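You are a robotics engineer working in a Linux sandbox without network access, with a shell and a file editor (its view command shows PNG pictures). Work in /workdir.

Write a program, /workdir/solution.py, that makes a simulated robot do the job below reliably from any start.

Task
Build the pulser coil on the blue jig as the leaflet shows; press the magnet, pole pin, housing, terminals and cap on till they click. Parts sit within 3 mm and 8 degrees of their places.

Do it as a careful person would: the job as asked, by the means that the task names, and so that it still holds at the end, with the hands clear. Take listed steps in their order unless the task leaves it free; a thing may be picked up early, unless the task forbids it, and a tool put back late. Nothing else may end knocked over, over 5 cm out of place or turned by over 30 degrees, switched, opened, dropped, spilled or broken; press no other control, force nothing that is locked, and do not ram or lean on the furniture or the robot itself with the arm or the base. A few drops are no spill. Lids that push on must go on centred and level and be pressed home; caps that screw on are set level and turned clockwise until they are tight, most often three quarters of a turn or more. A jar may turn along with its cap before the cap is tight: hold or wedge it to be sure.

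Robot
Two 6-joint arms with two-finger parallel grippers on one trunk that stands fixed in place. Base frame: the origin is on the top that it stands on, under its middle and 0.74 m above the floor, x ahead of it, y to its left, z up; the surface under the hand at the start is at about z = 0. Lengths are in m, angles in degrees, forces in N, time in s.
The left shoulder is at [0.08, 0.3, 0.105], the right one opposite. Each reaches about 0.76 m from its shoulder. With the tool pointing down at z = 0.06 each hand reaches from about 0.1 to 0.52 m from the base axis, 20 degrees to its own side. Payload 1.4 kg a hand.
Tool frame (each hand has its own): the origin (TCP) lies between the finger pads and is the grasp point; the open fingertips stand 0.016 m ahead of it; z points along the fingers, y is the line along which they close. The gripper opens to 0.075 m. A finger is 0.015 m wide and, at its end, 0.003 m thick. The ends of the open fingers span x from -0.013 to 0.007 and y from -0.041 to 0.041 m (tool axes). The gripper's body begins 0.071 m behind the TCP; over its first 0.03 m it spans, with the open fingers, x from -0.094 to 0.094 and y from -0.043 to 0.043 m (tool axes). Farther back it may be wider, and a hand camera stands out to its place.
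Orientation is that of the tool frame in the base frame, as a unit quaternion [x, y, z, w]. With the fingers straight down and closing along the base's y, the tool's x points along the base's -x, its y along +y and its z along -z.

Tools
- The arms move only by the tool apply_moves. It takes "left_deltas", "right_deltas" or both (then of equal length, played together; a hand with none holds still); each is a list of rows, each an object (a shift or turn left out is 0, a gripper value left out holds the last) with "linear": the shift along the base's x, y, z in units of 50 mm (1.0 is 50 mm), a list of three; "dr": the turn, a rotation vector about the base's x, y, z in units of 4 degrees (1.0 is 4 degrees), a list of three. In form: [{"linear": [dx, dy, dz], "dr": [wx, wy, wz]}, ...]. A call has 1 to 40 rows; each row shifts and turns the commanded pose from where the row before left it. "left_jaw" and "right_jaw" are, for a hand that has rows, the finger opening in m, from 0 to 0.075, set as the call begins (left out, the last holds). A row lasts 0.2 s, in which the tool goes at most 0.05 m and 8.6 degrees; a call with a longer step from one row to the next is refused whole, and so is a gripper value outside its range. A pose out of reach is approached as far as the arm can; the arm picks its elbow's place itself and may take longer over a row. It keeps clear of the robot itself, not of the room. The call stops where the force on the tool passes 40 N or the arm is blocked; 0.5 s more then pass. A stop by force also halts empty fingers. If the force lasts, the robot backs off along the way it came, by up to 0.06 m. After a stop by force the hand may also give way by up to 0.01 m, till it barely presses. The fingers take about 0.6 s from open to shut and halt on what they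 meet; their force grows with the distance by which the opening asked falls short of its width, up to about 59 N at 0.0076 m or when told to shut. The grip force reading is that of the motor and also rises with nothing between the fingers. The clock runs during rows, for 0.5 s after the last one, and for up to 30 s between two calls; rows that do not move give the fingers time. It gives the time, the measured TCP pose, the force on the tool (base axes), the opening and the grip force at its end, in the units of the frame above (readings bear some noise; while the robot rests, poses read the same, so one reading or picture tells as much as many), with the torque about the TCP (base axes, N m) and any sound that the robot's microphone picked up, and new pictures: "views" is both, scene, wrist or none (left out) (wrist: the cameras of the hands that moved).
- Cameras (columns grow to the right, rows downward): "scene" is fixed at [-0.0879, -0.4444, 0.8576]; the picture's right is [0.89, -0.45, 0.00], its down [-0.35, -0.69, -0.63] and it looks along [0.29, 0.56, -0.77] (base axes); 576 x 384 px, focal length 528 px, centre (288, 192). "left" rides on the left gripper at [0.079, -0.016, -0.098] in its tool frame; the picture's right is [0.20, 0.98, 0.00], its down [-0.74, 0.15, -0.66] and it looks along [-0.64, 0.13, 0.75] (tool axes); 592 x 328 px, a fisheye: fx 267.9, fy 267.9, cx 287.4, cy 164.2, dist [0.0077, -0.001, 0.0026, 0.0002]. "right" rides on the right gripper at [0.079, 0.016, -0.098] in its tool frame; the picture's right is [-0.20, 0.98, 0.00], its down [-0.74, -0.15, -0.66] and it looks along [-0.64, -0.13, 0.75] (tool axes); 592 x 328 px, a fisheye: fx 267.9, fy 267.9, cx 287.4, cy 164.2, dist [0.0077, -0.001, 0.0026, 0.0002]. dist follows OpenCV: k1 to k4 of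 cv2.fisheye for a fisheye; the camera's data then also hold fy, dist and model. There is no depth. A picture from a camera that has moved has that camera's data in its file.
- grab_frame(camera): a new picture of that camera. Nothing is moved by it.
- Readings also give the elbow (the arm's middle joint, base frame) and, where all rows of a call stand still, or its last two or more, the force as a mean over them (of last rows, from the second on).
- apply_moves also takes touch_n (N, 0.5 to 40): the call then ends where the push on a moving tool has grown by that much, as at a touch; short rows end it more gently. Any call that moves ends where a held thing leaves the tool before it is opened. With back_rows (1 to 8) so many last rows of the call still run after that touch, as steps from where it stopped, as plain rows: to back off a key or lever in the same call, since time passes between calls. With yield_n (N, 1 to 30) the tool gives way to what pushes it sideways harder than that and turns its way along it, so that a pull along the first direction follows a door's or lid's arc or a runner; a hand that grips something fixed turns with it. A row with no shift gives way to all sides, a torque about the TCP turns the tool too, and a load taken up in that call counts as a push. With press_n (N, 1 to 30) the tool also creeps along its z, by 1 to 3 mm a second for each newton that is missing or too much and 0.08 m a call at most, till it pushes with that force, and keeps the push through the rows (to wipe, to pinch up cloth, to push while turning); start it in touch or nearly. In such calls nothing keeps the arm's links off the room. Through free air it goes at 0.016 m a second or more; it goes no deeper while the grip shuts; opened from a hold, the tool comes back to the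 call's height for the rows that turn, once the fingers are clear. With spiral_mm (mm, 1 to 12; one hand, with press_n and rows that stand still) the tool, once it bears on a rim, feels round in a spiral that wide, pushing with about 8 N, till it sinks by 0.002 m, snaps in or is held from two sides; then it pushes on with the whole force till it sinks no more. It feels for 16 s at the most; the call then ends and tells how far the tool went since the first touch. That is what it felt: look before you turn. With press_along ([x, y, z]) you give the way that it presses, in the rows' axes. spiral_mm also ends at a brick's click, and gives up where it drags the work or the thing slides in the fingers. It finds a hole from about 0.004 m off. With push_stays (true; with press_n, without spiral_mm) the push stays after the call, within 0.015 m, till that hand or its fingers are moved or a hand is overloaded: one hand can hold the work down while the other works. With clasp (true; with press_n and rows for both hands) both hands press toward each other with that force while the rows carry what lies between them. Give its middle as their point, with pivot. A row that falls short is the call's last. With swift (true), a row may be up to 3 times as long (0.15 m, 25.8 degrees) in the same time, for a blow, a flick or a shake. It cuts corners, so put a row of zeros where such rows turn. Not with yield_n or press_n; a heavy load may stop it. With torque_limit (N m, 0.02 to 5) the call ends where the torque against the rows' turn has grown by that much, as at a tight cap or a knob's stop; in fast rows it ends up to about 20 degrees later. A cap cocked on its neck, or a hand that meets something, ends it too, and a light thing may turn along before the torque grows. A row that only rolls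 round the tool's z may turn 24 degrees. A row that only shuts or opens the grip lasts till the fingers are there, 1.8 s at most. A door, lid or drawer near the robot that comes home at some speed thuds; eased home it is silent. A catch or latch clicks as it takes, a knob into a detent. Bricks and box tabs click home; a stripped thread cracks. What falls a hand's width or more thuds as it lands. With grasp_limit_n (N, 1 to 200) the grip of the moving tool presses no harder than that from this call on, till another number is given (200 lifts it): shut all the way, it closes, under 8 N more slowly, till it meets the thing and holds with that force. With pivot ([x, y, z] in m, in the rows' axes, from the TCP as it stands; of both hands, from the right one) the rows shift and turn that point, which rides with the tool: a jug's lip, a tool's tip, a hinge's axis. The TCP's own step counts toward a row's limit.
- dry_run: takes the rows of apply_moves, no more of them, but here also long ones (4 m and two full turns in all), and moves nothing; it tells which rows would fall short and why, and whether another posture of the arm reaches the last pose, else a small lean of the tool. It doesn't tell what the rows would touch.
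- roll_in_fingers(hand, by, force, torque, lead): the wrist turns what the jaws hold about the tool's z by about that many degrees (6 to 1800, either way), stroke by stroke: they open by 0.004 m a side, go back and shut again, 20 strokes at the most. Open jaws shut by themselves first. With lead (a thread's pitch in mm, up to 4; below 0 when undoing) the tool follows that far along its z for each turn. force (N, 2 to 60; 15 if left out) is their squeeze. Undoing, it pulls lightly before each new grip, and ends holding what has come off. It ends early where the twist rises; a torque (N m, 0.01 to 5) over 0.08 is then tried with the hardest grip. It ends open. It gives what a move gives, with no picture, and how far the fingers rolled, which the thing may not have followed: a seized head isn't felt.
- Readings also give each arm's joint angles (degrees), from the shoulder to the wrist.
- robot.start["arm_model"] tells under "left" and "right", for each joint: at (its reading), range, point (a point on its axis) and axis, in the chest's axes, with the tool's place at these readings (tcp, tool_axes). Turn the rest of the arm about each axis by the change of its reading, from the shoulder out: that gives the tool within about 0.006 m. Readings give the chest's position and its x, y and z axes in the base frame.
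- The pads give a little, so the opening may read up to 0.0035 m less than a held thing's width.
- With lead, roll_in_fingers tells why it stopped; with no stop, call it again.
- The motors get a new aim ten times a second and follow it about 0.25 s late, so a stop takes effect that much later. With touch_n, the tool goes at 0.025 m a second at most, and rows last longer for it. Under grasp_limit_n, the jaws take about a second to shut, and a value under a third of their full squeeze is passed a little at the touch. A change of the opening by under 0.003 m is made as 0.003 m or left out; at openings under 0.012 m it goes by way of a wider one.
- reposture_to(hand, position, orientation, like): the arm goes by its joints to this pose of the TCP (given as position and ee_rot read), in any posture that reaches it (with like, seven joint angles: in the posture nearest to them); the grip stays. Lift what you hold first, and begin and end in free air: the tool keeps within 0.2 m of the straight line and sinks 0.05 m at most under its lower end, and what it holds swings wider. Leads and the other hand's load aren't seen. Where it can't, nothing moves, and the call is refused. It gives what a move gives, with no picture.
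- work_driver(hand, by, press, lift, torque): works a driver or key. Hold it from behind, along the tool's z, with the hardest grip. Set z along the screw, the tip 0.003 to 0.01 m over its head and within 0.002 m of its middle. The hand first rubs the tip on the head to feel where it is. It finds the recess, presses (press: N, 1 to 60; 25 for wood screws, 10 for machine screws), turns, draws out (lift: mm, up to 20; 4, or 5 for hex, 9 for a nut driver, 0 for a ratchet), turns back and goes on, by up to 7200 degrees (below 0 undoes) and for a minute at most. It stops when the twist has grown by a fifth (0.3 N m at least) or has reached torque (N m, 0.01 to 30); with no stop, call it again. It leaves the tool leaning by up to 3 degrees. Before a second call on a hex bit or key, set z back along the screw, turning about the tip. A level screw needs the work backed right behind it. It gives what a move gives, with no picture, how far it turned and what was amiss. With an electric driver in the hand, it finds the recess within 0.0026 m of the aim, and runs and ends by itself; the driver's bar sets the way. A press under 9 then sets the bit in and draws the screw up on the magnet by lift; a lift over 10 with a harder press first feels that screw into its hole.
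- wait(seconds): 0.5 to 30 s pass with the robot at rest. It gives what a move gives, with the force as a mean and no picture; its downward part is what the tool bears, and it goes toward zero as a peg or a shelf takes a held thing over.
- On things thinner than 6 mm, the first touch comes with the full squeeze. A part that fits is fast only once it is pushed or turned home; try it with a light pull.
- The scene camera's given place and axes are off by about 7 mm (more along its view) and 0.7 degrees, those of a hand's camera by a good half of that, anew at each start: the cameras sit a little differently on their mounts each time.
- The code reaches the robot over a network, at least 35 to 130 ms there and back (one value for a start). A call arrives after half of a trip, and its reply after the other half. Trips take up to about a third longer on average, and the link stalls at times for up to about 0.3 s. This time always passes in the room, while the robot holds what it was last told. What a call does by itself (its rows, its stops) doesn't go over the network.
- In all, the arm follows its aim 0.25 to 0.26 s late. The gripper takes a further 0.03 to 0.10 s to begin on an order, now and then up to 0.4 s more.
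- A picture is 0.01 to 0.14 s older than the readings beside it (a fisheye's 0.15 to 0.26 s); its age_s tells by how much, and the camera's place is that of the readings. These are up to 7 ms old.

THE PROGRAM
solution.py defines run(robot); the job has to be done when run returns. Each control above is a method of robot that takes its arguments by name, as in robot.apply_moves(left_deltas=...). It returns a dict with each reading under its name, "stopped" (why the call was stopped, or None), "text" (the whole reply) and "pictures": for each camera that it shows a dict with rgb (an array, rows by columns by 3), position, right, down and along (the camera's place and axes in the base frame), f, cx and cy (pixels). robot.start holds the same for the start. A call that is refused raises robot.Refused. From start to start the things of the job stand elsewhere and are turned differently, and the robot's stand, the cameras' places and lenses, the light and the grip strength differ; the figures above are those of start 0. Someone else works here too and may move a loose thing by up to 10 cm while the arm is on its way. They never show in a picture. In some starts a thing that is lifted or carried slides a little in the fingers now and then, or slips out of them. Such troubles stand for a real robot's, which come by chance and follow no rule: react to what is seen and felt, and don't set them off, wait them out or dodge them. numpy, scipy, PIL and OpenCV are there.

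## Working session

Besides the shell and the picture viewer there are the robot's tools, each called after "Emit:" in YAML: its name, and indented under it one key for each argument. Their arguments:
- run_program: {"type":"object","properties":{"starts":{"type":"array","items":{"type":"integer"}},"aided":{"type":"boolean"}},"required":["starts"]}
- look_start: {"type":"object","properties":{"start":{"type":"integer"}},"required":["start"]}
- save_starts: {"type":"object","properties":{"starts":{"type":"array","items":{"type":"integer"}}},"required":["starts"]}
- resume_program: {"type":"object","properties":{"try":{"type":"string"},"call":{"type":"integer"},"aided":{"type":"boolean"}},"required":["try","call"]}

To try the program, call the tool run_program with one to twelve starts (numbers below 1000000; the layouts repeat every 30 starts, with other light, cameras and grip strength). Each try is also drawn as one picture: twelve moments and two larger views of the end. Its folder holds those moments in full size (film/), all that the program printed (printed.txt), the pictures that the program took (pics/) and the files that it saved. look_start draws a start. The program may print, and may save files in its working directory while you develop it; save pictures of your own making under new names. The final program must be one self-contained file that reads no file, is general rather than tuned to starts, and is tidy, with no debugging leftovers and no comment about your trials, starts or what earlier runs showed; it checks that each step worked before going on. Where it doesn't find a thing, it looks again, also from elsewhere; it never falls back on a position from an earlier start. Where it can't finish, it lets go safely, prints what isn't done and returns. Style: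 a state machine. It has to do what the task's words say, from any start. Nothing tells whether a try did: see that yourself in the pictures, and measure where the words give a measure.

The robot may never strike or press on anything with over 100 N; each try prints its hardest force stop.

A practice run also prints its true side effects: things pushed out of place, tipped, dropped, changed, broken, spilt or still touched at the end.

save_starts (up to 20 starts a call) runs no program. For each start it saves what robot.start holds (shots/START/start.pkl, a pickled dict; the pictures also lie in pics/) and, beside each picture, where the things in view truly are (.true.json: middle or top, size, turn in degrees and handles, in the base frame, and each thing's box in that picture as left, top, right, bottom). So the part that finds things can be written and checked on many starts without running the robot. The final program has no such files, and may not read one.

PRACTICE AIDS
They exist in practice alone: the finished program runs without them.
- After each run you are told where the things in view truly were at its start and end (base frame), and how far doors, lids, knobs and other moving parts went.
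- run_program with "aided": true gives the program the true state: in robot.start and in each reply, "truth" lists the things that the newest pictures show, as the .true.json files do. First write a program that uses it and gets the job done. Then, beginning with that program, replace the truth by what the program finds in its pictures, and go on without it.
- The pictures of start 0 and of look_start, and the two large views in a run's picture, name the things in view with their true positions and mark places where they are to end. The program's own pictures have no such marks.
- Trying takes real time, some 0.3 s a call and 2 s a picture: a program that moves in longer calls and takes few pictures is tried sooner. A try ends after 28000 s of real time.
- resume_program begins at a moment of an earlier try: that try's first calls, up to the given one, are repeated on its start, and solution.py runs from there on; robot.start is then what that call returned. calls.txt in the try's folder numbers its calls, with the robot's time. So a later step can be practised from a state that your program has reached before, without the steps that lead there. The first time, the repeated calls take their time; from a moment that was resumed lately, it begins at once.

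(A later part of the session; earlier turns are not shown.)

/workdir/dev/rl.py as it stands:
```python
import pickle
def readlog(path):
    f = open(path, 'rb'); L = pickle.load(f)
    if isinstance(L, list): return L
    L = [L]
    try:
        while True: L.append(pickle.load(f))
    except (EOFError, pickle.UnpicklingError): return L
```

```bash
cd /workdir && cat dev/hooks.py dev/build.py dev/s dev/q dev/sub.py dev/show.py; ls runs | tail -30; du -sh runs; df -h . | tail -1
```

```text
import pickle, time, traceback
np.set_printoptions(precision=1, suppress=True, linewidth=170)
U = np.r_[[1e3] * 3, [57.3] * 3]
class Recorder:
    def __init__(self, robot):
        self.robot, self.start, self.Refused = robot, robot.start, robot.Refused
        self.file = open('log.pkl', 'wb'); pickle.dump(('start', {}, dict(robot.start)), self.file); self.truth = robot.start.get('truth'); self.n = 0; self.t0 = time.time(); self.all = list(self.truth or [])
    def __getattr__(self, name):
        def f(**kw):
            if self.n > 800 or time.time() - self.t0 > 2100: raise RuntimeError('dev cap')
            r = getattr(self.robot, name)(**kw)
            self.n += 1
            if not isinstance(self.robot, Replay): pickle.dump((name, kw, dict(r)), self.file); self.file.flush()
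            if r.get('truth') and r.get('pictures'):
                self.truth = r['truth']
                self.all = [t for t in self.all if not any(u['name'] == t['name'] and (('terminal' not in t['name'] and 'plug' not in t['name']) or norm(np.subtract(u['centre'], t['centre'])) < .01) for u in self.truth)] + self.truth
            extra = [l for l in r['text'].split('\n') if not l.startswith(('left_', 'right_', 'chest', 'clock', 'stops so far', 'pictures')) and 'joints allow' not in l]
            if extra and (name != 'dry_run' or 'short by' in r['text']) and name != 'grab_frame': dbg('    ##', name, r.get('stopped') or '', ' | '.join(extra)[:300 if name != 'dry_run' else 120])
            return r
        return f
def readlog(path):
    f = open(path, 'rb'); L = pickle.load(f)
    if isinstance(L, list): return L
    L = [L]
    with suppress(EOFError, pickle.UnpicklingError):
        while True: L.append(pickle.load(f))
    return L
class Replay:
    class Refused(Exception): pass
    class End(BaseException): pass
    def __init__(self, path):
        self.log = readlog(path); self.start = self.log[0][2]; self.i = 0
    def __getattr__(self, name):
        def f(**kw):
            self.i += 1
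            if self.i >= len(self.log) or self.log[self.i][0] != name: raise Replay.End(f'{self.i} {name}')
            return self.log[self.i][2]
        return f
REC = JOB = None; LINES = []; SHOTS = []; LAST = [None]; VIEWS = []
def dbg(*a):
    LINES.append(f'[{REC.n}] ' + ' '.join(f'{x:.2f}' if isinstance(x, float) else ' '.join(str(x).split(' ')) for x in a))
NAMES = {'bracket': 'coil bracket', 'magnet': 'round magnet', 'pole pin': 'pole pin', 'bobbin': 'wound bobbin', 'housing': 'coil housing', 'terminal': 'green terminal', 'cap': 'red pole cap'}
def truth_of(kind, near):
    c = [t for t in REC.truth or [] if t['name'] == NAMES[kind.name]]
    return min(c, key=lambda t: norm(t['centre'] - near)) if c else None
def true_jig():
    yp = min([t for t in REC.all if t['name'] == 'yellow plug'], key=lambda t: t['centre'][1])['centre']
    return np.array([yp[0] - .061, yp[1] - .322, JIG_TOP])
_match = match
def match(view, shape, expected, ways, blockers, *a, **k):
    m = _match(view, shape, expected, ways, blockers, *a, **k)
    LAST[0] = (m, expected, blockers)
    return m
_photo = Cell.photo
def photo(self, arm):
    v = _photo(self, arm); v.n = REC.n; VIEWS.append([v.n, v.pose, arm.opening, inverse(arm.camera.local()), STATE[0], JOB.kind.name if len(self.built) < 8 else ''])
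    return v
Cell.photo = photo
_sight = Cell.sight
def sight(self, arm, view, thing, *a, **k):
    r = _sight(self, arm, view, thing, *a, **k)
    m, e, bl = LAST[0]; VIEWS[-1][1] = view.pose
    name = thing.kind.name if thing.kind else 'jig' if thing is self.jig else 'fingers'
    if m:
        s = ''
        if thing.kind:
            p = thing.pose(); t = truth_of(thing.kind, p[:3, 3]); j = self.jig.pose()[:3, 3]
            s = f' at {(p[:3, 3] - j * [1, 1, 0]) * 1e3} tilt {tilt_of(p) / DEG:.1f}' + (f" true {(t['centre'] - true_jig() * [1, 1, 0]) * 1e3} {t['tilt']}" if t else '')
        dbg(f'  {arm.name[0]} see', name, 'ok' if r else 'NO', f'sc {m.score:.2f} sh {m.share:.2f} su {m.surprise:.0f}', gap(view.pose @ e, view.pose @ m.place) * U, s)
        SHOTS.append((REC.n, getattr(view, 'n', 0), arm.name, name, bool(r), m.score, Outline(view, thing.shape, m.place, bl).at.astype(np.float32), m.place))
    else: dbg(f'  {arm.name[0]} see', name, 'out of view')
    return r
Cell.sight = sight
STATE = ['']
def _wrap(cls, name, after=None, before=None):
    f = getattr(cls, name)
    def g(self, *a, **k):
        if before: before(self, *a, **k)
        try: r = f(self, *a, **k)
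        except Setback as s:
            if before: dbg('!!! setback', s)
            raise
        if after: after(self, r, *a, **k)
        return r
    setattr(cls, name, g)
import io, zlib, base64
CKPT = {}; RESUME = None
class _P(pickle.Pickler):
    def persistent_id(self, o):
        if o is REC: return ('g', 'REC')
        if isinstance(o, type) and globals().get(o.__name__) is o and o.__module__ == __name__: return ('g', o.__name__)
        for i, (k, _) in enumerate(STEPS):
            if o is k: return ('k', i)
            if o is k.shape: return ('s', i)
        if isinstance(o, Shape): return ('j', 0) if o is JIG else ('b', BOARDS.index(o)) if o in BOARDS else ('f', 0)
class _U(pickle.Unpickler):
    def persistent_load(self, p):
        return globals()[p[1]] if p[0] == 'g' else STEPS[p[1]][0] if p[0] == 'k' else STEPS[p[1]][0].shape if p[0] == 's' else JIG if p[0] == 'j' else BOARDS[p[1]] if p[0] == 'b' else finger_shape(20)
def _save(n):
    b = io.BytesIO(); _P(b).dump((n, JOB, REC.all)); CKPT[REC.n] = zlib.compress(b.getvalue())
def _enter(n):
    def f(self):
        if n == STATE[0] == 'INSERT': return
        STATE[0] = n; _save(n); dbg('==', n, self.kind.name if len(self.cell.built) < 8 else '', f'cpu {time.process_time():.0f}')
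    return f
def _state(tag):
    j = JOB; a = j.arm
    dbg('   ', tag, 'off', j.off_seat() * U, 'F', a.force, 'lag', (gap(a.reading, a.aim) * U)[:3], 'w', a.opening * 1e3)
def install():
    for s in State:
        if hasattr(Job, s.name.lower()): _wrap(Job, s.name.lower(), before=_enter(s.name))
    _wrap(Arm, 'lower', lambda s, r, *a: _state('lowered') if STATE[0] not in ('GRASP', 'SET_DOWN') else dbg('    floor', r, 'tips', apply(s.pose(), FINGERTIP)[:, 2] * 1e3, s.force, s.lag * 1e3))
    _wrap(Job, 'check_grip', lambda s, r: STATE[0] == 'GRASP' and dbg('    grip', s.arm.opening * 1e3, s.arm.value('gripper_force'), '' if s.arm.held else gap(s.part.pose() @ s.plan.grip, s.arm.pose()) * U))
    _wrap(Arm, 'push', lambda s, r, j, p, f: _state(f'push {f}'))
    _wrap(Finder, 'leads', lambda s, r, k, c: r and r[0].merit > -.12 and dbg('    lead', k.name, *[f'{l.merit:.2f} {((l.place[:3, 3] - JOB.cell.jig.position * [1, 1, 0]) * 1e3).round()} t{tilt_of(l.place) / DEG:.0f}' + (f' h{bearing(l.place[:3, 2]) / DEG:.0f}' if l.place[2, 2] < .5 else '') for l in r[:3] if l.merit > -.12]))
    _wrap(Finder, 'find_boards', lambda s, r: dbg('    boards', len(s.cell.boards), 'rig', s.cell.rig and ((apply(s.cell.rig.pose(), s.cell.rig.shape.corners[[0, -1]]) - s.cell.jig.position)[:, :2].ravel() * 1e3).round()))
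    _wrap(Planner, 'best', lambda s, p: dbg('  plan', p.arm.name, 'at', s.place[:3, 3] * 1e3, 'tilt', round(tilt_of(s.place) / DEG), 'lean', round(np.arcsin((s.place @ p.grip)[2, 0]) / DEG), 'heading', round(bearing((s.place @ p.grip)[:3, 1]) / DEG - 90), 'w', round(p.width * 1e3), round(p.opening * 1e3), 'cost', float(p.cost), 'risk', float(s.risk(s.place @ p.grip, p.width, p.opening)),
        *(('seat heading', round(bearing((s.seat @ p.hold)[:3, 1]) / DEG - 90)) if p.hold is not None else ('spot', p.spot[:3, 3] * 1e3, round(np.arcsin(p.spot[2, 0]) / DEG)))))
def run(robot):
    global REC, JOB
    REC = Recorder(robot); t0 = time.time(); install()
    try:
        if RESUME:
            n, JOB, REC.all = _U(io.BytesIO(zlib.decompress(base64.b64decode(RESUME)))).load()
            for a in JOB.cell.arms: a.fingers.shape = a.finger_shape()
            JOB.find_jig = lambda: (JOB.__dict__.pop('find_jig'), State[n])[1]
        else: JOB = Job(REC)
        JOB.run()
    except Exception: dbg(traceback.format_exc()); print(LINES[-1][-300:])
    finally:
        dbg(f'real {time.time() - t0:.0f} s cpu {time.process_time():.0f}')
        pickle.dump(CKPT, open('ckpt.pkl', 'wb'))
        pickle.dump(SHOTS, open('shots.pkl', 'wb')); pickle.dump((VIEWS, JOB.cell.jig and JOB.cell.jig.pose()), open('views.pkl', 'wb')); open('dbg.txt', 'w').write('\n'.join(LINES) + '\n')
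# build.py [extra dev files...] [RUN:CALL]   -> solution.py (dev build);  build.py final -> plain program
import sys, glob, pickle, base64, os
os.chdir('/workdir')
s = ''.join(open(f).read() for f in sorted(glob.glob('src/*.py')))
if sys.argv[1:] != ['final']:
    s += open('dev/hooks.py').read()
    for a in sys.argv[1:]:
        if ':' in a:
            run, n = a.split(':'); s += f"RESUME = {base64.b64encode(pickle.load(open(f'runs/{run}/ckpt.pkl', 'rb'))[int(n)])!r}\n"
        else: s += open(f'dev/{a}.py').read()
compile(s, 'solution.py', 'exec'); open('solution.py', 'w').write(s)
#!/bin/bash
# dev/s RUN : state/setback overview in one line
/workdir/dev/d $1 400 | grep "^\[[0-9]*\] \(==\|!!!\)" | grep -v "RELEASE\|CHECK\|RECOVER" | sed 's/ cpu.*//; s/\] == /:/; s/\] !!! setback/!/; s/^\[//; s/INSPECT/I/; s/GRASP.*/G/; s/CARRY.*/C/; s/INSERT.*/N/; s/PRESS.*/P/; s/SET_DOWN.*/D/; s/SURVEY.*/SURVEY/' | tr '\n' ' '; echo
#!/bin/bash
# dev/q RUN a b [exclude]: compact log
/workdir/dev/r $1 $2 $3 "${4:-xxx}" 300 | sed -E 's/ (ok|NO) sc ([0-9.]+) su ([0-9]+) \[[^]]*\]/ \1 \2/; s/ tilt / t/; s/(off \[[^ ]+ [^ ]+ [^ ]+) [^]]*\] F \[[^ ]+ [^ ]+ ([^]]*)\]/\1] F\2/; s/ w [0-9.]+//; s/ [lr] see / /; s/\. / /g; s/\.\]/]/g' | cut -c1-170
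def sub(f,a,b):
    f='/workdir/'+f; s=open(f).read(); assert s.count(a)==1,(f,a,s.count(a)); open(f,'w').write(s.replace(a,b))
def between(f,a,z,b):
    f='/workdir/'+f; s=open(f).read(); assert s.count(a)==1,(f,a,s.count(a)); i=s.index(a); j=s.index(z,i+len(a)); open(f,'w').write(s[:i]+b+s[j:])
import sys, pickle, numpy as np, cv2
run = sys.argv[1]; ns = [int(a) for a in sys.argv[2].split(',')]
half = int(sys.argv[3]) if len(sys.argv) > 3 else 110
exec(open('/workdir/dev/rl.py').read()); log = readlog(f'runs/{run}/log.pkl'); shots = pickle.load(open(sys.argv[4] if len(sys.argv) > 4 else f'runs/{run}/shots.pkl', 'rb'))
size = 500 if len(ns) <= 2 else 380
tiles = []
for n in ns:
    ss = [s for s in shots if s[1] == n]
    pic = list(log[n][2]['pictures'].values())[0]['rgb']
    main = [s for s in ss if s[3] not in ('jig', 'fingers')] or ss
    c = main[0][6].reshape(-1, 2).mean(0) if main and half < 160 else np.array(pic.shape[1::-1]) / 2
    z = size / 2 / half
    M = np.array([[1 / z, 0, c[0] - half], [0, 1 / z, c[1] - half]])
    o = cv2.warpAffine(np.asarray(pic, np.uint8), M, (size, size), flags=cv2.INTER_CUBIC | cv2.WARP_INVERSE_MAP)[..., ::-1].copy()
    for k, s in enumerate(ss):
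        col = [(0, 255, 0), (0, 255, 255), (255, 0, 255), (255, 255, 0)][k % 4] if s[4] else (0, 0, 255)
        for p in s[6][:, ::2].reshape(-1, 2):
            q = ((p - c + half) * z).round().astype(int)
            if 0 <= q.min() and q.max() < size: o[q[1], q[0]] = col
    o = np.ascontiguousarray(o[::-1, ::-1]); cv2.putText(o, str(n), (5, 18), 0, .6, (255, 255, 255), 2); tiles.append(o)
w = min(len(ns), 4)
while len(tiles) % w: tiles.append(0 * tiles[0])
cv2.imwrite('tmp/o.png', np.vstack([np.hstack(tiles[i:i + w]) for i in range(0, len(tiles), w)]))
014_start31
014_start34
014_start35
014_start37
014_start43
014_start44
014_start45
014_start47
014_start49
014_start50
014_start55
014_start59
015_start14
015_start17
015_start2
015_start5
015_start6
015_start7
016_start5
017_start65
018_start61
018_start64
018_start66
018_start71
018_start74
018_start75
018_start79
018_start80
018_start85
018_start89
3.5G	runs
/dev/vda        252G  5.1G   77G   7% /
```

```bash
cd /workdir && for s in 74 85 89 79; do echo "--- $s"; dev/s 018_start$s; done
```

```text
--- 74
0:FIND_JIG bracket 0:CALIBRATE bracket 26:SURVEY 63:I bracket 69:G 86:C 90:N 97:P 102:I magnet 109:G 130:C 136:N 142:P 150:TAMP magnet 159:P 164:I pole pin 170:G 192:C 198:N 203:P 209:I bobbin 216:G 238:C 243:N 256:P 261:I housing 267:G 283:D 290:I housing 296:G 315:D 322:I housing 332:G 348:D 354:I housing 364:G 379:C 383:N 437:P 444:I terminal 451:G 470:C 476:N 483:P 488! it doesn't click with this end down 490:D 497:I terminal 506:G 527:D 534:I terminal 544:G 565:C 571:N 584:P 590:I terminal 597:G 612! the fingers don't get down beside it 613:I terminal 619:G 635! the fingers don't get down beside it 636:I terminal 647:G 663! the fingers don't get down beside it 664:I terminal 674:G 690! the fingers don't get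 down beside it 691:I terminal 700:G 716! the fingers don't get down beside it 717:I terminal 727:G 742! the fingers don't get down beside it 743:I terminal 753:G 769! the fingers don't get down beside it 770:I terminal 780:G 796! the fingers don't get down beside it 797:SURVEY 
--- 85
0:FIND_JIG bracket 0:CALIBRATE bracket 26:SURVEY 63:I bracket 70:G 84:C 88:N 93:P 98:I magnet 105:G 128:C 134:N 140:P 145:I pole pin 152:I pole pin 161:I pole pin 167:I pole pin 167! it isn't in sight 168:I pole pin 174:G 192! the fingers don't get down beside it 193:I pole pin 203:G 221! the fingers don't get down beside it 222:I pole pin 232:I pole pin 232! it isn't in sight 233:SURVEY 270:I pole pin 279:I pole pin 288:I pole pin 299! the left arm was stopped 299:I pole pin 310:I pole pin 320:I pole pin 320! it isn't in sight 321:SURVEY 359:I pole pin 368:I pole pin 368! it isn't in sight 369:SURVEY 407:I pole pin 416:I pole pin 426:I pole pin 432! something holds the right arm back 432:SURVEY 470:I pole pin 479:I pole pin 481! something holds the right arm back 481:I pole pin 498:I pole pin 508! something holds the right arm back 509:I pole pin 519:I pole pin 528:I pole pin 537:I pole pin 547:I pole pin 547! it isn't in sight 547:SURVEY 585:I pole pin 594:I pole pin 604:G 604! neither hand can take it where it lies 604:I pole pin 615:I pole pin 615! it isn't in sight 615:FINISH pole pin 
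--- 89
0:FIND_JIG bracket 0:CALIBRATE bracket 26:SURVEY 63:I bracket 69:G 84:C 88:N 96:P 101:I magnet 107:G 126:C 134:N 154:P 159:I pole pin 166:I pole pin 173:G 191:D 198:I pole pin 205:I pole pin 212:I pole pin 219:I pole pin 225:G 243:D 251:I pole pin 260:G 275:D 282:I pole pin 292:G 310:D 317:I pole pin 326:G 342:D 349:I pole pin 359:G 380:D 387:I pole pin 398:G 414! the fingers don't get down beside it 415:I pole pin 425:G 441! the fingers don't get down beside it 442:I pole pin 452:G 467! the fingers don't get down beside it 468:I pole pin 478:G 494:D 501:I pole pin 510:G 529:C 534:N 541:P 547:I bobbin 553:G 572:C 578:N 591:P 596:I housing 603:G 621:C 625:N 634:P 640:I terminal 646:G 663:C 669:N 681:P 687:I terminal 693:G 712:C 717:N 723:P 728:I cap 735:G 756:C 762:N 772:P 777:FINISH 
--- 79
0:FIND_JIG bracket 0:CALIBRATE bracket 26:SURVEY 63:I bracket 70:G 83:C 87:N 98:P 103:I magnet 110:G 127:C 133:N 190! it doesn't go into its seat 192:D 198:I magnet 208:G 224:C 229:N 235:P 240:I pole pin 246:G 268:C 274:N 280:P 286:I bobbin 293:G 314:C 319:N 327:P 332:I housing 338:G 354:C 358:N 370:P 376:I terminal 382:G 404:C 409:N 421:P 427:I terminal 434:G 457:C 462:N 472:P 478:I cap 484:G 499! the fingers don't get down beside it 500:I cap 506:G 522:C 528:N 559:P 564:N 568:P 573:N 577:P 582:N 586:P 591:N 595:P 600:N 604:P 609! it doesn't click 611:D 617:I cap 627:G 649:C 654:N 686:P 691:N 695:P 700:N 727:P 732:N 736:P 741:N 747:P 752:N 752! it doesn't go into its seat 754:D 760:I cap 769:G 791:C 796:N 
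```

```bash
cd /workdir && dev/q 018_start74 590 665; cat dev/r dev/d dev/tr
```

```text
[590] bracket ok 0.64 at [-0.3 -0 21.5] t0.2 true [1 -0 22] 0
[590] housing ok 0.83 at [-0.1 -0.1 37.9] t0.4 true [1 -0 38] 0
[590] terminal ok 0.72 at [0.1 15.4 58.4] t0.0 true [0 16 59] 0
[590] == INSPECT terminal
[597] lead terminal 0.23 [31 57 5] t90 h-173
[597] == GRASP terminal
[599] plan left at [368.1 58.7 5.3] t90 lean 0 heading 7 21 cost 7.84 risk 5.12 spot [247.9 42.8 16.4] 0
[601] terminal ok 0.46 at [30.2 58.5 5.3] t89.8 true [28 58 5] 91
[607] terminal ok 0.52 at [30.3 58.8 5.3] t89.6 true [28 58 5] 91
[612] !!! setback the fingers don't get down beside it
[612] == RECOVER terminal
[613] == INSPECT terminal
[619] lead terminal 0.18 [31 58 5] t90 h6
[619] == GRASP terminal
[622] plan right at [367.7 59 5.3] t90 lean -10 heading -264 35 cost 11.22 risk 5.88 spot [239.9 42.8 16.8] 0
[624] terminal ok 0.45 at [29.4 58.6 5.4] t90.0 true [28 58 5] 91
[630] terminal ok 0.47 at [29.2 58.5 5.4] t90.3 true [28 58 5] 91
[635] !!! setback the fingers don't get down beside it
[635] == RECOVER terminal
[636] == INSPECT terminal
[647] lead terminal 0.21 [31 57 5] t90 h8
[647] == GRASP terminal
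[650] plan left at [367.8 58.2 5.3] t90 lean 0 heading 8 21 cost 9.99 risk 5.16 spot [247.9 42.8 16.4] 0
[652] terminal ok 0.42 at [29.2 58.1 5.3] t89.8 true [28 58 5] 91
[658] terminal ok 0.41 at [29.4 58.3 5.3] t89.6 true [28 58 5] 91
[663] !!! setback the fingers don't get down beside it
[663] == RECOVER terminal
[664] == INSPECT terminal
#!/bin/bash
# dev/r RUN a b [exclude-regex] [width]
/workdir/dev/d $1 400 | awk -F'[][]' -v a=$2 -v b=$3 '$2>=a && $2<=b' | grep -v "see jig\|see fing${4:+\\|$4}" | sed 's/ cpu [0-9]*//; s/ lag \[[^]]*\]//; s/## apply_moves/##/; s/ sh [0-9.]*//' | uniq | cut -c1-${5:-150}
#!/bin/bash
tr -s ' ' < /workdir/runs/$1/dbg.txt | sed 's/\[ /[/g; s/ \]/]/g' | cut -c1-${2:-170}
#!/usr/bin/env python3
# dev/tr RUN a b : commanded vs measured steps
import sys,pickle,numpy as np
np.set_printoptions(precision=1,suppress=True,linewidth=170)
exec(open('/workdir/dev/rl.py').read()); L=readlog(f'/workdir/runs/{sys.argv[1]}/log.pkl'); a,b=int(sys.argv[2]),int(sys.argv[3]); last={}
for i,(n,k,r) in enumerate(L[:b+1]):
    if n not in('apply_moves','start'): continue
    for h in('left','right'):
        p=np.array(r[h+'_position'])*1e3
        if h+'_deltas' in k and i>=a:
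            print(i,h[0],'cmd',np.sum([d['linear'] for d in k[h+'_deltas']],0)*50,len(k[h+'_deltas']),'went',p-last[h],'F',np.array(r[h+'_ft_force']),'w',round(r[h+'_gripper_width']*1e3,1),'t',r['clock'])
        last[h]=p
```

```bash
cd /workdir && dev/tr 018_start74 600 636; python3 dev/show.py 018_start74 601,607,624,630 110
```

```text
600 l cmd [ 19.7  13.  -20.5] 5 went [ 19.   13.  -20.6] F [-0.1 -0.7  0.3] w 35.6 t 888.8
602 l cmd [-1.5  0.5 -9.1] 4 went [-1.8  0.7 -7.6] F [ 1.5 -0.3  2.9] w 20.5 t 890.4
603 l cmd [ 3.   2.1 -2. ] 3 went [ 0.5  0.7 -0.2] F [-0.2 -0.3  3.3] w 20.5 t 891.6
604 l cmd [ 2.6  1.5 -2. ] 2 went [0.3 0.5 0. ] F [-0.4 -0.5  2.1] w 20.5 t 892.6
605 l cmd [ 2.4  1.1 -2.2] 2 went [ 0.4  0.2 -0.2] F [-1.9 -0.1  1.9] w 20.6 t 893.6
606 l cmd [  2.6   1.1 -13.8] 4 went [ 0.3  0.3 -1. ] F [-1.2 -0.6 10.6] w 20.5 t 895.1
608 l cmd [  2.2   1.4 -12.3] 5 went [ 0.2  0.  -0.5] F [-1.1  0.1 14.8] w 20.4 t 896.8
609 l cmd [  2.    1.3 -12.3] 5 went [ 0.2 -0.1 -0.6] F [-1.9  1.4 19.3] w 20.4 t 898.5
610 l cmd [  1.8   1.4 -12.4] 5 went [-0.3  0.1 -0.4] F [-1.   2.2 23.3] w 20.4 t 900.1
611 l cmd [  2.    1.3 -12.1] 5 went [ 0.1 -0.3 -0.6] F [-3.9  2.4 28.3] w 20.4 t 901.7
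612 l cmd [  2.    1.5 -11.6] 4 went [-0.5  0.5 -4.1] F [-4.8  4.2 31.5] w 20.2 t 903.1
613 l cmd [-22.9 -13.5 116.3] 20 went [-3.1 -1.3 33.7] F [-1.   1.5 -0.6] w 20.5 t 907.8
615 l cmd [-13.5  11.3  -6.1] 14 went [-12.   10.8  -2.3] F [ 0.8 -0.2 -0.1] w 74.6 t 911.5
618 l cmd [ 5.6  1.1 -0.2] 8 went [4.1 0.1 2.8] F [-1.1 -0.4  0.3] w 74.6 t 914.0
620 l cmd [-86.  265.7  79.8] 16 went [-82.7 265.6  77.4] F [0.8 0.3 0.2] w 74.6 t 919.9
623 r cmd [ 57.4 426.4 -97.3] 25 went [  56.3  426.4 -101.4] F [ 0.3 -1.  -0.2] w 50.5 t 926.0
625 r cmd [-2.2  1.5 -9.3] 4 went [-0.5  1.9 -5.8] F [-0.4 -0.6 -0.7] w 35.5 t 927.6
626 r cmd [-0.2 -0.   1.7] 2 went [ 1.7 -0.8  1.6] F [2.5 4.3 0. ] w 35.5 t 928.6
627 r cmd [-1.5  0.6  0.5] 2 went [-2.6  0.7 -0.7] F [ 0.1  0.9 -0.3] w 35.5 t 929.7
628 r cmd [ 0.6 -0.   1. ] 2 went [-1.   0.1  0.6] F [-0.1 -0.6 -0.5] w 35.5 t 930.7
629 r cmd [  1.7  -0.2 -10.5] 3 went [ 0.5  2.5 -5.9] F [2.2 2.3 0.8] w 35.5 t 931.9
631 r cmd [ 0.5 -2.3 -5. ] 3 went [ 1.4 -1.5 -0.8] F [1.2 2.3 3. ] w 35.5 t 933.3
632 r cmd [-0.4 -1.1 -4.5] 3 went [ 0.3 -0.5 -0.4] F [-0.1  0.4  5.3] w 35.5 t 934.5
633 r cmd [-0.5 -0.6 -4.5] 3 went [-0.6  0.2 -0.1] F [-1.2 -1.3  4. ] w 35.5 t 935.7
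634 r cmd [-0.1 -0.8 -4.6] 3 went [-0.3 -0.2 -0.7] F [-1.7 -3.7  4.5] w 35.5 t 937.0
635 r cmd [ 0.2 -0.6 -4.3] 3 went [ 0.5 -0.2 -0.3] F [-1.5 -1.2  6.6] w 35.5 t 938.2
636 r cmd [-0.5  4.8 65.1] 11 went [ 0.9 -0.2 42.9] F [1.6 2.9 1.7] w 35.5 t 941.0
```

View /workdir/tmp/o.png

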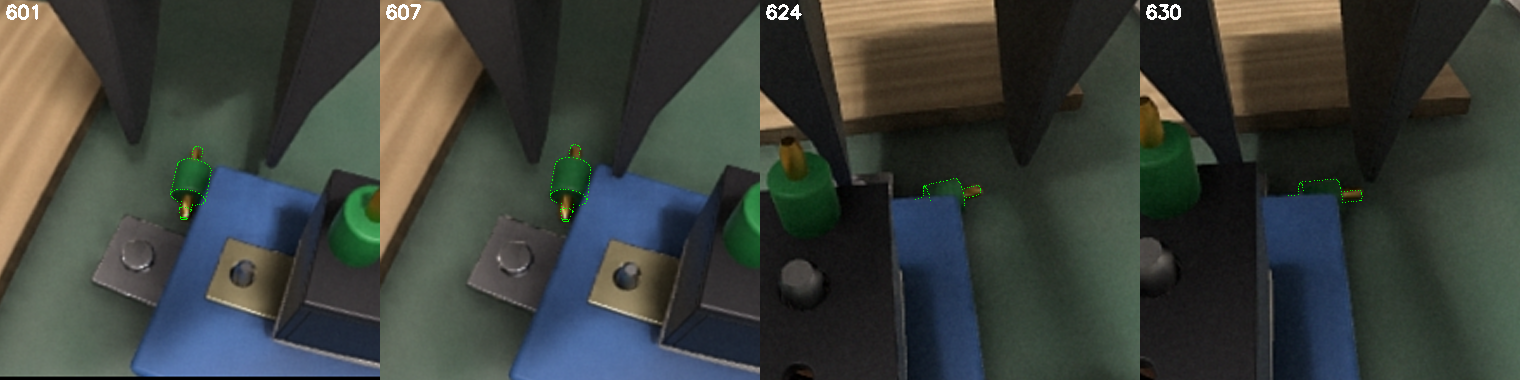

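```bash
cd /workdir && dev/q 018_start85 145 235 "bracket\|magnet"; dev/tr 018_start85 177 193;  dev/tr 018_start85 206 222
```

```text
[145] == INSPECT pole pin
[152] == INSPECT pole pin
[158] ## dry_run right hand would fall short: row 30 (row 30: the arm would meet the other arm; short by 0.006 m and 0.0 degrees; no clea
[161] == INSPECT pole pin
[167] lead bobbin -0.10 [-1 65 10] t0
[167] lead pole pin -0.10 [6 64 8] t100 h81
[167] == INSPECT pole pin
[167] !!! setback it isn't in sight
[167] == RECOVER pole pin
[168] == INSPECT pole pin
[174] lead pole pin -0.08 [0 71 5] t100 h178
[174] == GRASP pole pin
[176] ## dry_run left hand would fall short: row 14, 15 (row 14: the arm would meet the robot's body; short by 0.006 m and 0.0 degrees; n
[179] ## dry_run right hand would fall short: row 22, 23, 24 (row 22: the arm would meet the robot's body; short by 0.014 m and 0.0 degre
[181] plan right at [251.8 76.9 5.2] t100 lean 36 heading -182 17 cost 19.16 risk 7.21 spot [171.3 -0.2 27.6] -36
[183] pole pin ok 0.46 at [-0.4 71.4 5.2] t99.9 true [-33 -70 5] 99
[187] pole pin ok 0.50 at [-0.1 71.2 5.2] t99.8 true [-33 -70 5] 99
[192] !!! setback the fingers don't get down beside it
[192] == RECOVER pole pin
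[193] == INSPECT pole pin
[203] lead pole pin -0.07 [-8 64 5] t100 h86
[203] == GRASP pole pin
[205] ## dry_run left hand would fall short: row 26, 27 (row 26: the arm would meet the robot's body; short by 0.006 m and 0.0 degrees; n
[208] plan right at [243.4 69.8 5.2] t100 lean 0 heading 86 17 cost 8.05 risk 6.74 spot [171.3 -0.2 18.2] -10
[210] pole pin ok 0.37 at [-6.8 63.4 5.2] t100.2 true [-33 -70 5] 99
[216] pole pin NO 0.25 at [-6.8 63.4 5.2] t100.2 true [-33 -70 5] 99
[221] !!! setback the fingers don't get down beside it
[221] == RECOVER pole pin
[222] == INSPECT pole pin
[232] lead bobbin -0.11 [-3 68 11] t90 h-91
[232] lead pole pin -0.12 [1 63 8] t100 h-34
[232] == INSPECT pole pin
[232] !!! setback it isn't in sight
[232] == RECOVER pole pin
[233] == SURVEY pole pin
177 l cmd [ 18.1 260.1  86.3] 15 went [ 18.6 258.8  84. ] F [1.1 0.  0.5] w 75.0 t 332.2
182 r cmd [-53.3 423.  -95.7] 28 went [-54.9 424.6 -93.4] F [0.6 0.  0.1] w 32.3 t 339.0
184 r cmd [-0.6  0.1 -9.1] 4 went [ 0.4 -0.4 -8.7] F [ 0.5 -0.3  0.1] w 17.3 t 340.5
185 r cmd [-0.3 -0.3 -2.2] 2 went [-0.5 -0.5 -2.8] F [ 0.  -0.1  0.7] w 17.3 t 341.5
186 r cmd [  0.2   0.2 -14.7] 4 went [ 0.6  0.7 -8.6] F [-1.4 -1.1  3.5] w 17.3 t 342.9
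188 r cmd [ 0.5 -0.9 -7. ] 3 went [ 0.3 -0.2 -0.3] F [-2.5 -1.7  5.3] w 17.3 t 344.1
189 r cmd [ 0.3 -0.7 -7. ] 3 went [-0.3 -0.1 -0.5] F [-4.2 -1.2  7. ] w 17.3 t 345.3
190 r cmd [ 0.4 -0.6 -6.9] 3 went [-0.3 -0.2 -0.9] F [-5.8 -2.3  9.9] w 17.5 t 346.5
191 r cmd [ 0.6 -0.4 -6.4] 3 went [ 0.   0.1 -0.7] F [-8.3 -3.6 12.2] w 17.5 t 347.6
192 r cmd [ 0.6 -0.4 -6.1] 3 went [ 0.1 -0.1 -0.4] F [-10.   -3.   14.7] w 17.7 t 348.8
193 r cmd [-2.2  2.9 81.8] 14 went [ 0.1 -1.3 37.9] F [-0.4 -0.9  0. ] w 17.3 t 352.2
206 l cmd [ 30.1 263.3  90.9] 18 went [ 31.  264.   88.5] F [-1.  -0.7 -0.7] w 75.0 t 391.1
209 r cmd [-52.1 416.5 -97.7] 23 went [-51.5 416.4 -95.5] F [-1.1 -1.  -0.2] w 32.3 t 396.6
211 r cmd [ 2.5 -1.1 -9.5] 4 went [ 0.2  0.7 -8.5] F [0.3 0.4 0.6] w 17.3 t 398.1
212 r cmd [ 0.6 -0.5 -1.7] 2 went [ 1.4 -0.8 -2.2] F [ 0.4  0.6 -0.4] w 17.3 t 399.1
213 r cmd [-0.6  0.2  0.1] 2 went [-1.  -0.1 -1. ] F [-0.1 -1.9 -0.4] w 17.3 t 400.0
214 r cmd [0.2 0.3 0.9] 2 went [ 0.5 -0.2  0.5] F [-0.5  0.3  0. ] w 17.3 t 401.0
215 r cmd [ -0.2   0.6 -14.1] 4 went [ 0.5  2.2 -6.3] F [2.1 3.1 3.7] w 17.3 t 402.6
217 r cmd [-0.6 -1.2 -8.4] 4 went [-0.1 -0.1 -0.8] F [0.  2.  8.4] w 17.2 t 404.2
218 r cmd [-0.6 -1.2 -8.1] 4 went [ 0.2 -0.3 -0.5] F [-0.7  0.8  9.1] w 17.2 t 405.6
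219 r cmd [-0.7 -0.9 -8. ] 4 went [-0.4  0.2 -0.2] F [-0.7  1.2 11.4] w 17.2 t 407.0
220 r cmd [-0.4 -1.1 -8.2] 4 went [-0.1 -0.1 -0.5] F [-0.9  0.1 14.8] w 17.2 t 408.4
221 r cmd [-0.3 -1.  -8.1] 4 went [ 0.4 -0.3 -0.7] F [-0.9 -0.8 18. ] w 17.2 t 409.7
222 r cmd [ 3.2  5.7 87.4] 15 went [ 0.7 -1.3 36.2] F [-1.9 -1.8 -1.5] w 17.3 t 413.3
```

```bash
cd /workdir && dev/q 018_start89 159 530 "bracket\|magnet\|RECOVER\|INSPECT"
```

```text
[173] lead bobbin -0.07 [-5 63 7] t0
[173] lead pole pin 0.08 [41 61 5] t100 h-6 -0.06 [-2 57 8] t100 h-8
[173] == GRASP pole pin
[175] plan left at [389.2 82.6 5.2] t100 lean 0 heading -6 17 cost 2.43 risk 1.32 spot [178.7 4.5 18.2] -10
[177] pole pin ok 0.51 at [40.6 62.4 5.2] t100.0 true [43 59 5] 100
[183] pole pin ok 0.51 at [40.4 62 5.2] t100.0 true [43 59 5] 100
[186] floor True tips [0.6 1.2] [1.3 -0.8 5] 8.10
[191] grip 5.80 51.9 
[191] == SET_DOWN pole pin
[195] floor True tips [3 5.9] [-0.1 -0.5 6.3] 7.40
[205] lead terminal 0.24 [-146 37 12] t0
[205] lead pole pin -0.00 [-168 -15 5] t100 h-70
[212] lead bobbin -0.10 [-8 70 14] t90 h-88
[212] lead pole pin -0.08 [-12 65 8] t100 h95
[225] lead terminal 0.20 [-146 36 12] t0
[225] lead pole pin -0.02 [-169 -16 5] t100 h-68
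[225] == GRASP pole pin
[228] plan left at [179.5 5.8 5.2] t100 lean 0 heading -68 17 cost 1.42 risk 0.35 spot [266.7 76.5 18.2] -10
[230] pole pin ok 0.48 at [-168.6 -17.3 5.3] t100.0 true [-168 -12 5] 100
[235] pole pin ok 0.65 at [-169 -17.5 5.3] t99.9 true [-168 -12 5] 100
[238] floor True tips [1.9 2.6] [1.2 -1.5 4.4] 7.30
[243] grip 5.80 53.1 
[243] == SET_DOWN pole pin
[248] floor True tips [0.4 3.3] [-0.9 0.1 5.7] 7.50
[260] lead pole pin 0.07 [-82 52 5] t100 h-48
[260] == GRASP pole pin
[262] plan left at [266.7 73.5 5.2] t100 lean 0 heading -48 17 cost 2.80 risk 0.36 spot [178.7 4.5 18.2] -10
[264] pole pin ok 0.49 at [-81.9 52.3 5.2] t99.9 true [-78 55 5] 100
[269] pole pin ok 0.51 at [-81.8 52.4 5.3] t99.9 true [-78 55 5] 100
[271] floor True tips [0.4 0.9] [0.4 0.2 4.4] 7.10
[275] grip 5.40 51.6 
[275] == SET_DOWN pole pin
[279] floor True tips [1.9 4.8] [-1 0 6.7] 6.90
[292] lead terminal 0.25 [-146 37 12] t0
[292] lead pole pin -0.04 [-168 -15 5] t100 h-69
[292] == GRASP pole pin
[295] plan left at [180.1 6.5 5.2] t100 lean 10 heading -69 17 cost 4.19 risk 0.92 spot [266.7 76.5 19.1] 0
[297] pole pin ok 0.56 at [-168.9 -16.2 5.3] t100.0 true [-168 -12 5] 100
[303] pole pin ok 0.62 at [-169.4 -16.4 5.3] t100.0 true [-168 -12 5] 100
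[306] floor True tips [4.5 2.8] [0.2 0.5 3.7] 7.30
[310] grip 5.80 49.0 
[310] == SET_DOWN pole pin
[314] floor True tips [2.3 2.9] [0.3 -0.5 5.2] 7.30
[326] lead pole pin 0.06 [-83 55 5] t100 h-48
[326] == GRASP pole pin
[328] plan left at [265.8 76 5.2] t100 lean 10 heading -48 17 cost 5.65 risk 1.01 spot [178.7 4.5 19.1] 0
[330] pole pin ok 0.51 at [-84.1 56.2 5.2] t100.0 true [-80 57 5] 100
[335] pole pin ok 0.57 at [-84.4 55.8 5.2] t100.0 true [-80 57 5] 100
[337] floor True tips [2.7 1] [0.7 -2.2 5.5] 7.00
[342] grip 5.80 51.0 
[342] == SET_DOWN pole pin
[346] floor True tips [4.5 5.2] [0.7 -0.4 6.2] 7.40
[359] lead terminal 0.23 [-146 37 12] t0
[359] lead pole pin 0.01 [-170 -16 5] t100 h-68
[359] == GRASP pole pin
[361] plan right at [178.7 5.7 5.2] t100 lean 0 heading -248 17 cost 6.21 risk 0.35 spot [186.7 -59.5 18.3] 10
[363] pole pin ok 0.46 at [-170.8 -14.8 5.2] t100.0 true [-169 -11 5] 100
[369] pole pin ok 0.44 at [-170.8 -15 5.3] t100.1 true [-169 -11 5] 100
[372] floor True tips [2.9 3.5] [0.6 1.1 6] 7.40
[380] grip 5.80 50.1 
[380] == SET_DOWN pole pin
[384] floor True tips [6.6 4.9] [-2 -0.5 7.4] 8.50
[398] lead pole pin 0.06 [-164 -83 5] t100 h-20
[398] == GRASP pole pin
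[401] plan right at [184.9 -61.2 5.2] t100 lean 36 heading -20 14 cost 18.77 risk 3.34 spot [194.7 -3.5 30.5] -36
[403] pole pin ok 0.58 at [-166.3 -82.6 5.3] t100.0 true [-166 -76 5] 100
[409] pole pin ok 0.55 at [-166.4 -82.8 5.3] t100.0 true [-166 -76 5] 100
[414] !!! setback the fingers don't get down beside it
[425] lead pole pin 0.03 [-164 -83 5] t100 h-23
[425] == GRASP pole pin
[428] plan right at [184.2 -61.5 5.2] t100 lean 36 heading -23 12 cost 26.86 risk 8.59 spot [178.7 12.5 30.5] -36
[430] pole pin ok 0.59 at [-166.4 -82.5 5.3] t100.0 true [-166 -76 5] 100
[436] pole pin ok 0.52 at [-166.3 -82.5 5.4] t100.0 true [-166 -76 5] 100
[441] !!! setback the fingers don't get down beside it
[452] lead pole pin 0.06 [-164 -82 5] t100 h-15
[452] == GRASP pole pin
[455] plan right at [184.7 -60.6 5.2] t100 lean 36 heading -15 17 cost 18.45 risk 2.18 spot [186.7 4.5 27.6] -36
[457] pole pin ok 0.55 at [-166.5 -82.6 5.3] t100.0 true [-166 -76 5] 100
[462] pole pin ok 0.54 at [-166.8 -82.6 5.3] t100.0 true [-166 -76 5] 100
[467] !!! setback the fingers don't get down beside it
[478] lead pole pin 0.02 [-164 -82 5] t100 h-16
[478] == GRASP pole pin
[481] plan right at [185 -60.4 5.2] t100 lean 36 heading -16 17 cost 20.81 risk 2.45 spot [186.7 4.5 27.6] -36
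[483] pole pin ok 0.53 at [-166.1 -82.4 5.3] t100.0 true [-166 -76 5] 100
[487] pole pin ok 0.47 at [-166.4 -82.3 5.3] t100.0 true [-166 -76 5] 100
[494] grip 5.40 52.1 
[494] == SET_DOWN pole pin
[498] floor True tips [13.5 21.9] [-1.4 -2.9 6.5] 8.20
[510] lead terminal 0.22 [-146 36 12] t0
[510] lead pole pin 0.07 [-159 -14 12] t0
[510] == GRASP pole pin
[513] plan left at [189.9 7.8 12.5] t0 lean 0 heading -151 17 cost 2.34 risk 0.00 seat heading -44
[516] pole pin ok 0.40 at [-160.4 -14.8 12.5] t0.0 true [-159 -9 13] 0
[522] pole pin ok 0.43 at [-160.4 -14.4 12.5] t0.0 true [-159 -9 13] 0
[525] floor True tips [1.8 2.5] [-1.3 0 7.7] 7.10
[529] grip 5.40 51.9 
[529] == CARRY pole pin
```

```bash
cd /workdir && dev/tr 018_start89 402 415;  dev/tr 018_start89 482 502; python3 dev/show.py 018_start89 409,487 200; cat dev/u2.py dev/data.py; cat dev/pe.py
```

```text
402 r cmd [-75.2 274.  -92.3] 21 went [-74.5 272.5 -90.6] F [-0.1  0.1  0.6] w 26.9 t 701.7
404 r cmd [-3.4  0.2 -8.5] 4 went [-4.   0.6 -8.4] F [ 0.6 -0.3 -0.2] w 13.3 t 703.2
405 r cmd [ 0.1  2.5 -0.2] 2 went [-1.3  2.8 -0.7] F [ 0.1 -0.4 -0.2] w 13.3 t 704.1
406 r cmd [1.3 0.2 0.3] 2 went [2.2 0.9 0.4] F [-0.4 -0.9 -0.3] w 13.3 t 705.1
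407 r cmd [-0.4 -0.6 -0.1] 2 went [0. 0. 0.] F [-0.9  0.5 -0.1] w 13.3 t 706.1
408 r cmd [ -0.6  -0.7 -14.8] 4 went [ -0.3  -0.5 -12.8] F [0.3 0.6 4.6] w 13.3 t 707.4
410 r cmd [-0.3 -0.3 -2.9] 2 went [0.1 0.  0. ] F [-1.  -0.3  4.5] w 13.3 t 708.5
411 r cmd [-0.4 -0.3 -3.1] 2 went [-0.6  0.3 -0.1] F [ 1.  -0.2  6.1] w 13.3 t 709.5
412 r cmd [ 0.1 -0.6 -3.4] 2 went [ 0.2  0.  -0.1] F [0.5 0.7 9. ] w 13.3 t 710.4
413 r cmd [-0.  -0.6 -3.5] 2 went [ 0.4  0.  -0.3] F [ 1.4  1.  12.7] w 13.3 t 711.4
414 r cmd [-0.4 -0.6 -3.4] 2 went [-0.3  0.2  0. ] F [ 1.   0.2 12.8] w 13.3 t 712.4
415 r cmd [ 1.   1.7 62.4] 11 went [-0.6 -1.1 42.4] F [ 0.4 -0.5 -0.6] w 13.3 t 715.2
482 r cmd [-76.8 276.  -90.8] 21 went [-77.  274.5 -88.6] F [ 0.6 -1.2  0.2] w 32.0 t 847.4
484 r cmd [-3.1 -0.7 -8.5] 4 went [-3.1 -1.1 -8.2] F [ 0.6 -0.5 -0.8] w 17.0 t 848.8
485 r cmd [-0.4  1.  -1. ] 2 went [-0.2  1.2 -1.2] F [ 0.   0.2 -0.7] w 17.0 t 849.8
486 r cmd [ -0.1   0.1 -14.8] 4 went [ -0.3   0.5 -13.6] F [-0.2  0.3  3.3] w 17.0 t 851.2
488 r cmd [-0.5 -0.3 -1.9] 2 went [ 0.5 -0.2 -0.3] F [ 0.5 -0.3  4.8] w 17.0 t 852.2
489 r cmd [-0.9 -0.1 -1.9] 2 went [ 0.6  0.  -0.3] F [2.4 1.5 6.4] w 17.0 t 853.2
490 r cmd [-1.4 -0.2 -2. ] 2 went [-0.5  0.3 -0.1] F [2.5 0.7 6.7] w 16.7 t 854.2
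491 r cmd [-1.  -0.4 -2.1] 2 went [-0.1 -0.1 -0.3] F [2.1 1.  9.8] w 16.7 t 855.1
492 r cmd [-0.9 -0.3 -2. ] 2 went [0. 0. 0.] F [1.  0.4 9.9] w 16.7 t 856.1
493 r cmd [0. 0. 0.] 7 went [-1.5 -1.   0.7] F [ 1.1  0.1 11.2] w 5.4 t 858.7
494 r cmd [ 4.2 -0.3 32.4] 6 went [-0.9 -0.9 17. ] F [-0.3  0.1 -0.8] w 5.4 t 860.4
495 r cmd [  4.2  61.3 -20.7] 18 went [  4.9  62.2 -15.7] F [ 0.6 -0.1  0.9] w 5.4 t 864.7
496 r cmd [ 0.   0.  -6.3] 4 went [-0.1 -0.8 -6.8] F [-0.3  0.8 -0.1] w 5.4 t 866.1
497 r cmd [ 0.   0.  -6.8] 4 went [ 0.7  0.4 -1.1] F [-1.  -0.8  4.4] w 5.4 t 867.4
498 r cmd [ 0.  0. -2.] 2 went [ 0.3  0.4 -0.2] F [-1.4 -2.9  6.5] w 5.4 t 868.4
499 r cmd [0.  0.  7.2] 2 went [0.  0.3 0.4] F [-0.4 -0.5  0.9] w 5.4 t 869.4
500 r cmd [0. 0. 0.] 3 went [-0.1  0.  -0.1] F [-0.8  0.   0.9] w 26.5 t 870.7
501 r cmd [ 0.6  0.3 27.9] 5 went [-0.1 -1.6 23.4] F [ 0.9 -0.3 -0.7] w 26.5 t 872.3
import pickle,glob,json,sys
for _f in sorted(glob.glob('/workdir/src/*.py')): exec(compile(open(_f).read(),_f,'exec'))
np.set_printoptions(precision=2,suppress=True,linewidth=170)
def crop(im,c,half,zoom,flip=True,gamma=1.0):
    M=np.array([[1/zoom,0,c[0]-half],[0,1/zoom,c[1]-half]])
    o=cv2.warpAffine(np.asarray(im).astype(np.uint8),M,(int(round(2*half*zoom)),)*2,flags=cv2.INTER_CUBIC|cv2.WARP_INVERSE_MAP)[...,::-1]
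    if gamma!=1: o=(255*(o/255.)**gamma).astype(np.uint8)
    return np.ascontiguousarray(o[::-1,::-1] if flip else o)
def sheet(ims,cols,path='/workdir/tmp/a.png'):
    ims=list(ims)
    while len(ims)%cols: ims.append(np.zeros_like(ims[0]))
    cv2.imwrite(path,np.vstack([np.hstack(ims[i:i+cols]) for i in range(0,len(ims),cols)]))
exec(open('/workdir/dev/rl.py').read())
def loadlog(p): return readlog(f'/workdir/runs/{p}/log.pkl')
exec(open('/workdir/dev/u2.py').read())
RUNS=[f'014_start{n}' for n in (31,34,35,37,43,44,45,47,49,50,55,59)]
NAMES = {'bracket': 'coil bracket', 'magnet': 'round magnet', 'pole pin': 'pole pin', 'bobbin': 'wound bobbin', 'housing': 'coil housing', 'terminal': 'green terminal', 'cap': 'red pole cap'}
KIND={NAMES[k.name]:k for k,_ in STEPS}
def load(run):
    L=loadlog(run); V,J=pickle.load(open(f'/workdir/runs/{run}/views.pkl','rb')); out=[]
    yp=min([t for e in L for t in e[2].get('truth') or [] if t['name']=='yellow plug'],key=lambda t:t['centre'][1],default=None)
    off=(J[:3,3]-[yp['centre'][0]-.061,yp['centre'][1]-.322,0])*[1,1,0] if yp else 0
    for n,p,w,tool,state,kind in V:
        (h,pic),=L[n][2]['pictures'].items(); v=View(pic); v.pose=p; v.blockers=[(finger_shape(round(w*1e3,1)),tool,.8*MM)]
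        v.n,v.state,v.kind,v.hand=n,state,kind,h
        v.truth=[dict(t,centre=np.array(t['centre'])+off) for t in L[n][2].get('truth') or [] if 'size' in t and 'yaw' in t]; out.append(v)
    return out,J
def truths(views):
    T=[]
    for v in views:
        for t in v.truth:
            if not any(u['name']==t['name'] and norm(u['centre']-t['centre'])<.008 for u in T): T.append(t)
    return T
# perception eval: pe.py survey|close[,kin...] [runs]   prints true merit / best junk merit (x100)
exec(open('/workdir/dev/data.py').read())
import time
from multiprocessing import Pool
np.set_printoptions(precision=0,suppress=True,linewidth=170); cv2.setNumThreads(1)
def mkcell(J):
    c=Cell.__new__(Cell); c.belief=Belief(); c.jig=Thing(c.belief,J,spread(1,1),JIG); c.boards,c.loose,c.built,c.bench=[],[],[],None; return c
def judge(kind,L,T,near=None):
    ts=[t for t in T if t['name']==NAMES[kind.name]]
    if not L or not ts: return f'!!{kind.name}:none'
    if near is not None: L=sorted(L,key=lambda l:not l.near(near,.015))
    m,p=L[0].merit,L[0].place
    t=min(ts,key=lambda t:norm(t['centre']-p[:3,3])); e=(p[:3,3]-t['centre'])*1e3; tt=t['tilt']%180 if kind in(MAGNET,BOBBIN) else t['tilt']; dt=tilt_of(p)/DEG-tt
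    riv=max([l.merit for l in L if min(norm(u['centre']-l.place[:3,3]) for u in ts)>.02],default=-1)
    bad=norm(e[:2])>18 or abs(e[2])>2.5 or abs(dt)>4
    rank=[f'{i}:{l.merit*100:.0f}' for i,l in enumerate(L) if min(norm(u['centre']-l.place[:3,3]) for u in ts)<.02]
    return (f'!!{rank}' if bad else '')+f'{kind.name[:3]} {m*100:.0f}'+(f'/{riv*100:.0f}' if riv>-.12 else '')+(f' {e} t{tilt_of(p)/DEG:.0f}/{tt}' if bad or tt>3 else '')+(f' h{bearing(p[:3,2])/DEG:.0f}' if tt>45 else '')
def tile(v,kind,p,txt):
    c=v.project(p[:3,3]); h=max(24,kind.radius*1.5*268/norm(p[:3,3]-v.pose[:3,3])); z=80/h; im=crop(v.rgb,c,h,z,flip=False,gamma=.8)
    for q in ((Outline(v,kind.shape,inverse(v.pose)@p,[]).at[:,::3].reshape(-1,2)-c+h)*z).round().astype(int):
        if 0<=q.min() and q.max()<160: im[q[1],q[0]]=(0,255,255)
    im=np.ascontiguousarray(im[::-1,::-1]); cv2.putText(im,txt,(2,11),0,.4,(255,255,255)); return im
def tiles(f,run,kind,L,T):
    o=[]; t=[t for t in T if t['name']==NAMES[kind.name]]; m,p=(L[0].merit,L[0].place) if L else (0,None)
    for q,txt in ((p,f'{run[-2:]} {kind.name[:3]} {m*100:.0f}'),(pose(min(t,key=lambda t:0 if p is None else norm(t['centre']-p[:3,3]))['centre']) if t else None,'true')):
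        vs=[] if q is None else f.best_views(apply(q,kind.shape.corners[::7]),1)
        o.append(tile(vs[0],kind,q,txt) if vs else np.zeros((160,160,3),np.uint8))
    return o
def first_survey(V):
    i=[v.state for v in V].index('SURVEY'); S=[]
    while i<len(V) and V[i].state=='SURVEY': S.append(V[i]); i+=1
    return S
def surveyed(run):
    V,J=load(run); S=first_survey(V); c=mkcell(J)
    f=Finder(c,S,spread(2.5,.5),grid(J[:3,3]*[1,1,0],SURVEYED)); c.bench=f.bench(); f.find_boards()
    return V,S,c,f
def one(run):
    ims=[]; t0=time.time(); out=[]; V,S,c,f=surveyed(run); T=truths(S)
    if len(c.boards)<2: out.append('!!boards')
    if MODE=='survey':
        out.append(str(c.rig and (apply(c.rig.pose(), c.rig.shape.corners[[0, -1]]) - c.jig.position)[:, :2].ravel() * 1e3))
        for kind in (CAP,TERMINAL,TERMINAL,BRACKET,HOUSING,BOBBIN,MAGNET,PIN):
            L=f.leads(kind,5); out.append(judge(kind,L,T))
            if '!!' in out[-1]: ims+=tiles(f,run,kind,L,T)
            if L and L[0].merit>Lead.LIKELY: c.add_loose(kind,L[0].place)
    else:
        I=[v for v in V if v.state=='INSPECT']; i=0; done=[]
        while i<len(I):
            vs=[I[i]]+[v for v in I[i+1:i+2] if v.kind==I[i].kind and v.n<=I[i].n+4]; i+=len(vs); kind=KIND[NAMES[vs[0].kind]]; T=truths(vs)
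            ts=[t for t in T if t['name']==NAMES[kind.name] and t['centre'][2]<.035 and all(norm(v.project(t['centre'])-[287,105])<50 for v in vs)]
            if not ts or (ONLY and kind.name[:3] not in ONLY) or len(vs)<2: continue
            t=min(ts,key=lambda t:norm(vs[0].project(t['centre'])-[287,105])); c.loose=[]
            if sum(norm(t['centre']-d)<.003 for d in done)>=1+bool(ONLY): continue
            done.append(t['centre'])
            f=Finder(c,vs,spread(1.5,.3),grid(t['centre'],(.07,.07)))
            for b in c.boards: f.refit(b,spread((4,4,.1),(.05,.05,1)))
            f.lay_out()
            for k in (CAP,TERMINAL,BRACKET,HOUSING,BOBBIN,MAGNET,PIN):
                if k is not kind and not any(u['name']==NAMES[k.name] and norm(u['centre']-t['centre'])<.09 for u in T): continue
                L=f.leads(k,2)
                if k is kind:
                    out.append(judge(kind,L,T,t['centre'] if k is TERMINAL else None))
                    if '!!' in out[-1] or ONLY: ims+=tiles(f,run,kind,L,T)[:2-bool(ONLY)]
                    break
                if L and L[0].merit>0: c.add_loose(k,L[0].place)
    return f'{run[-2:]} {time.time()-t0:.0f}s '+' | '.join(out),ims
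if __name__=='__main__' and sys.argv[0].endswith('pe.py'):
    MODE,*ONLY=sys.argv[1].split(',')
    with Pool(2) as P:
        I=[]
        for r,i in P.imap(one,[x.split('/')[-1] for r in sys.argv[2:] or ['01[45]_*'] for x in sorted(glob.glob('/workdir/runs/'+r))]): print(r,flush=True); I+=i
    if I: sheet(I[:56],8)
```

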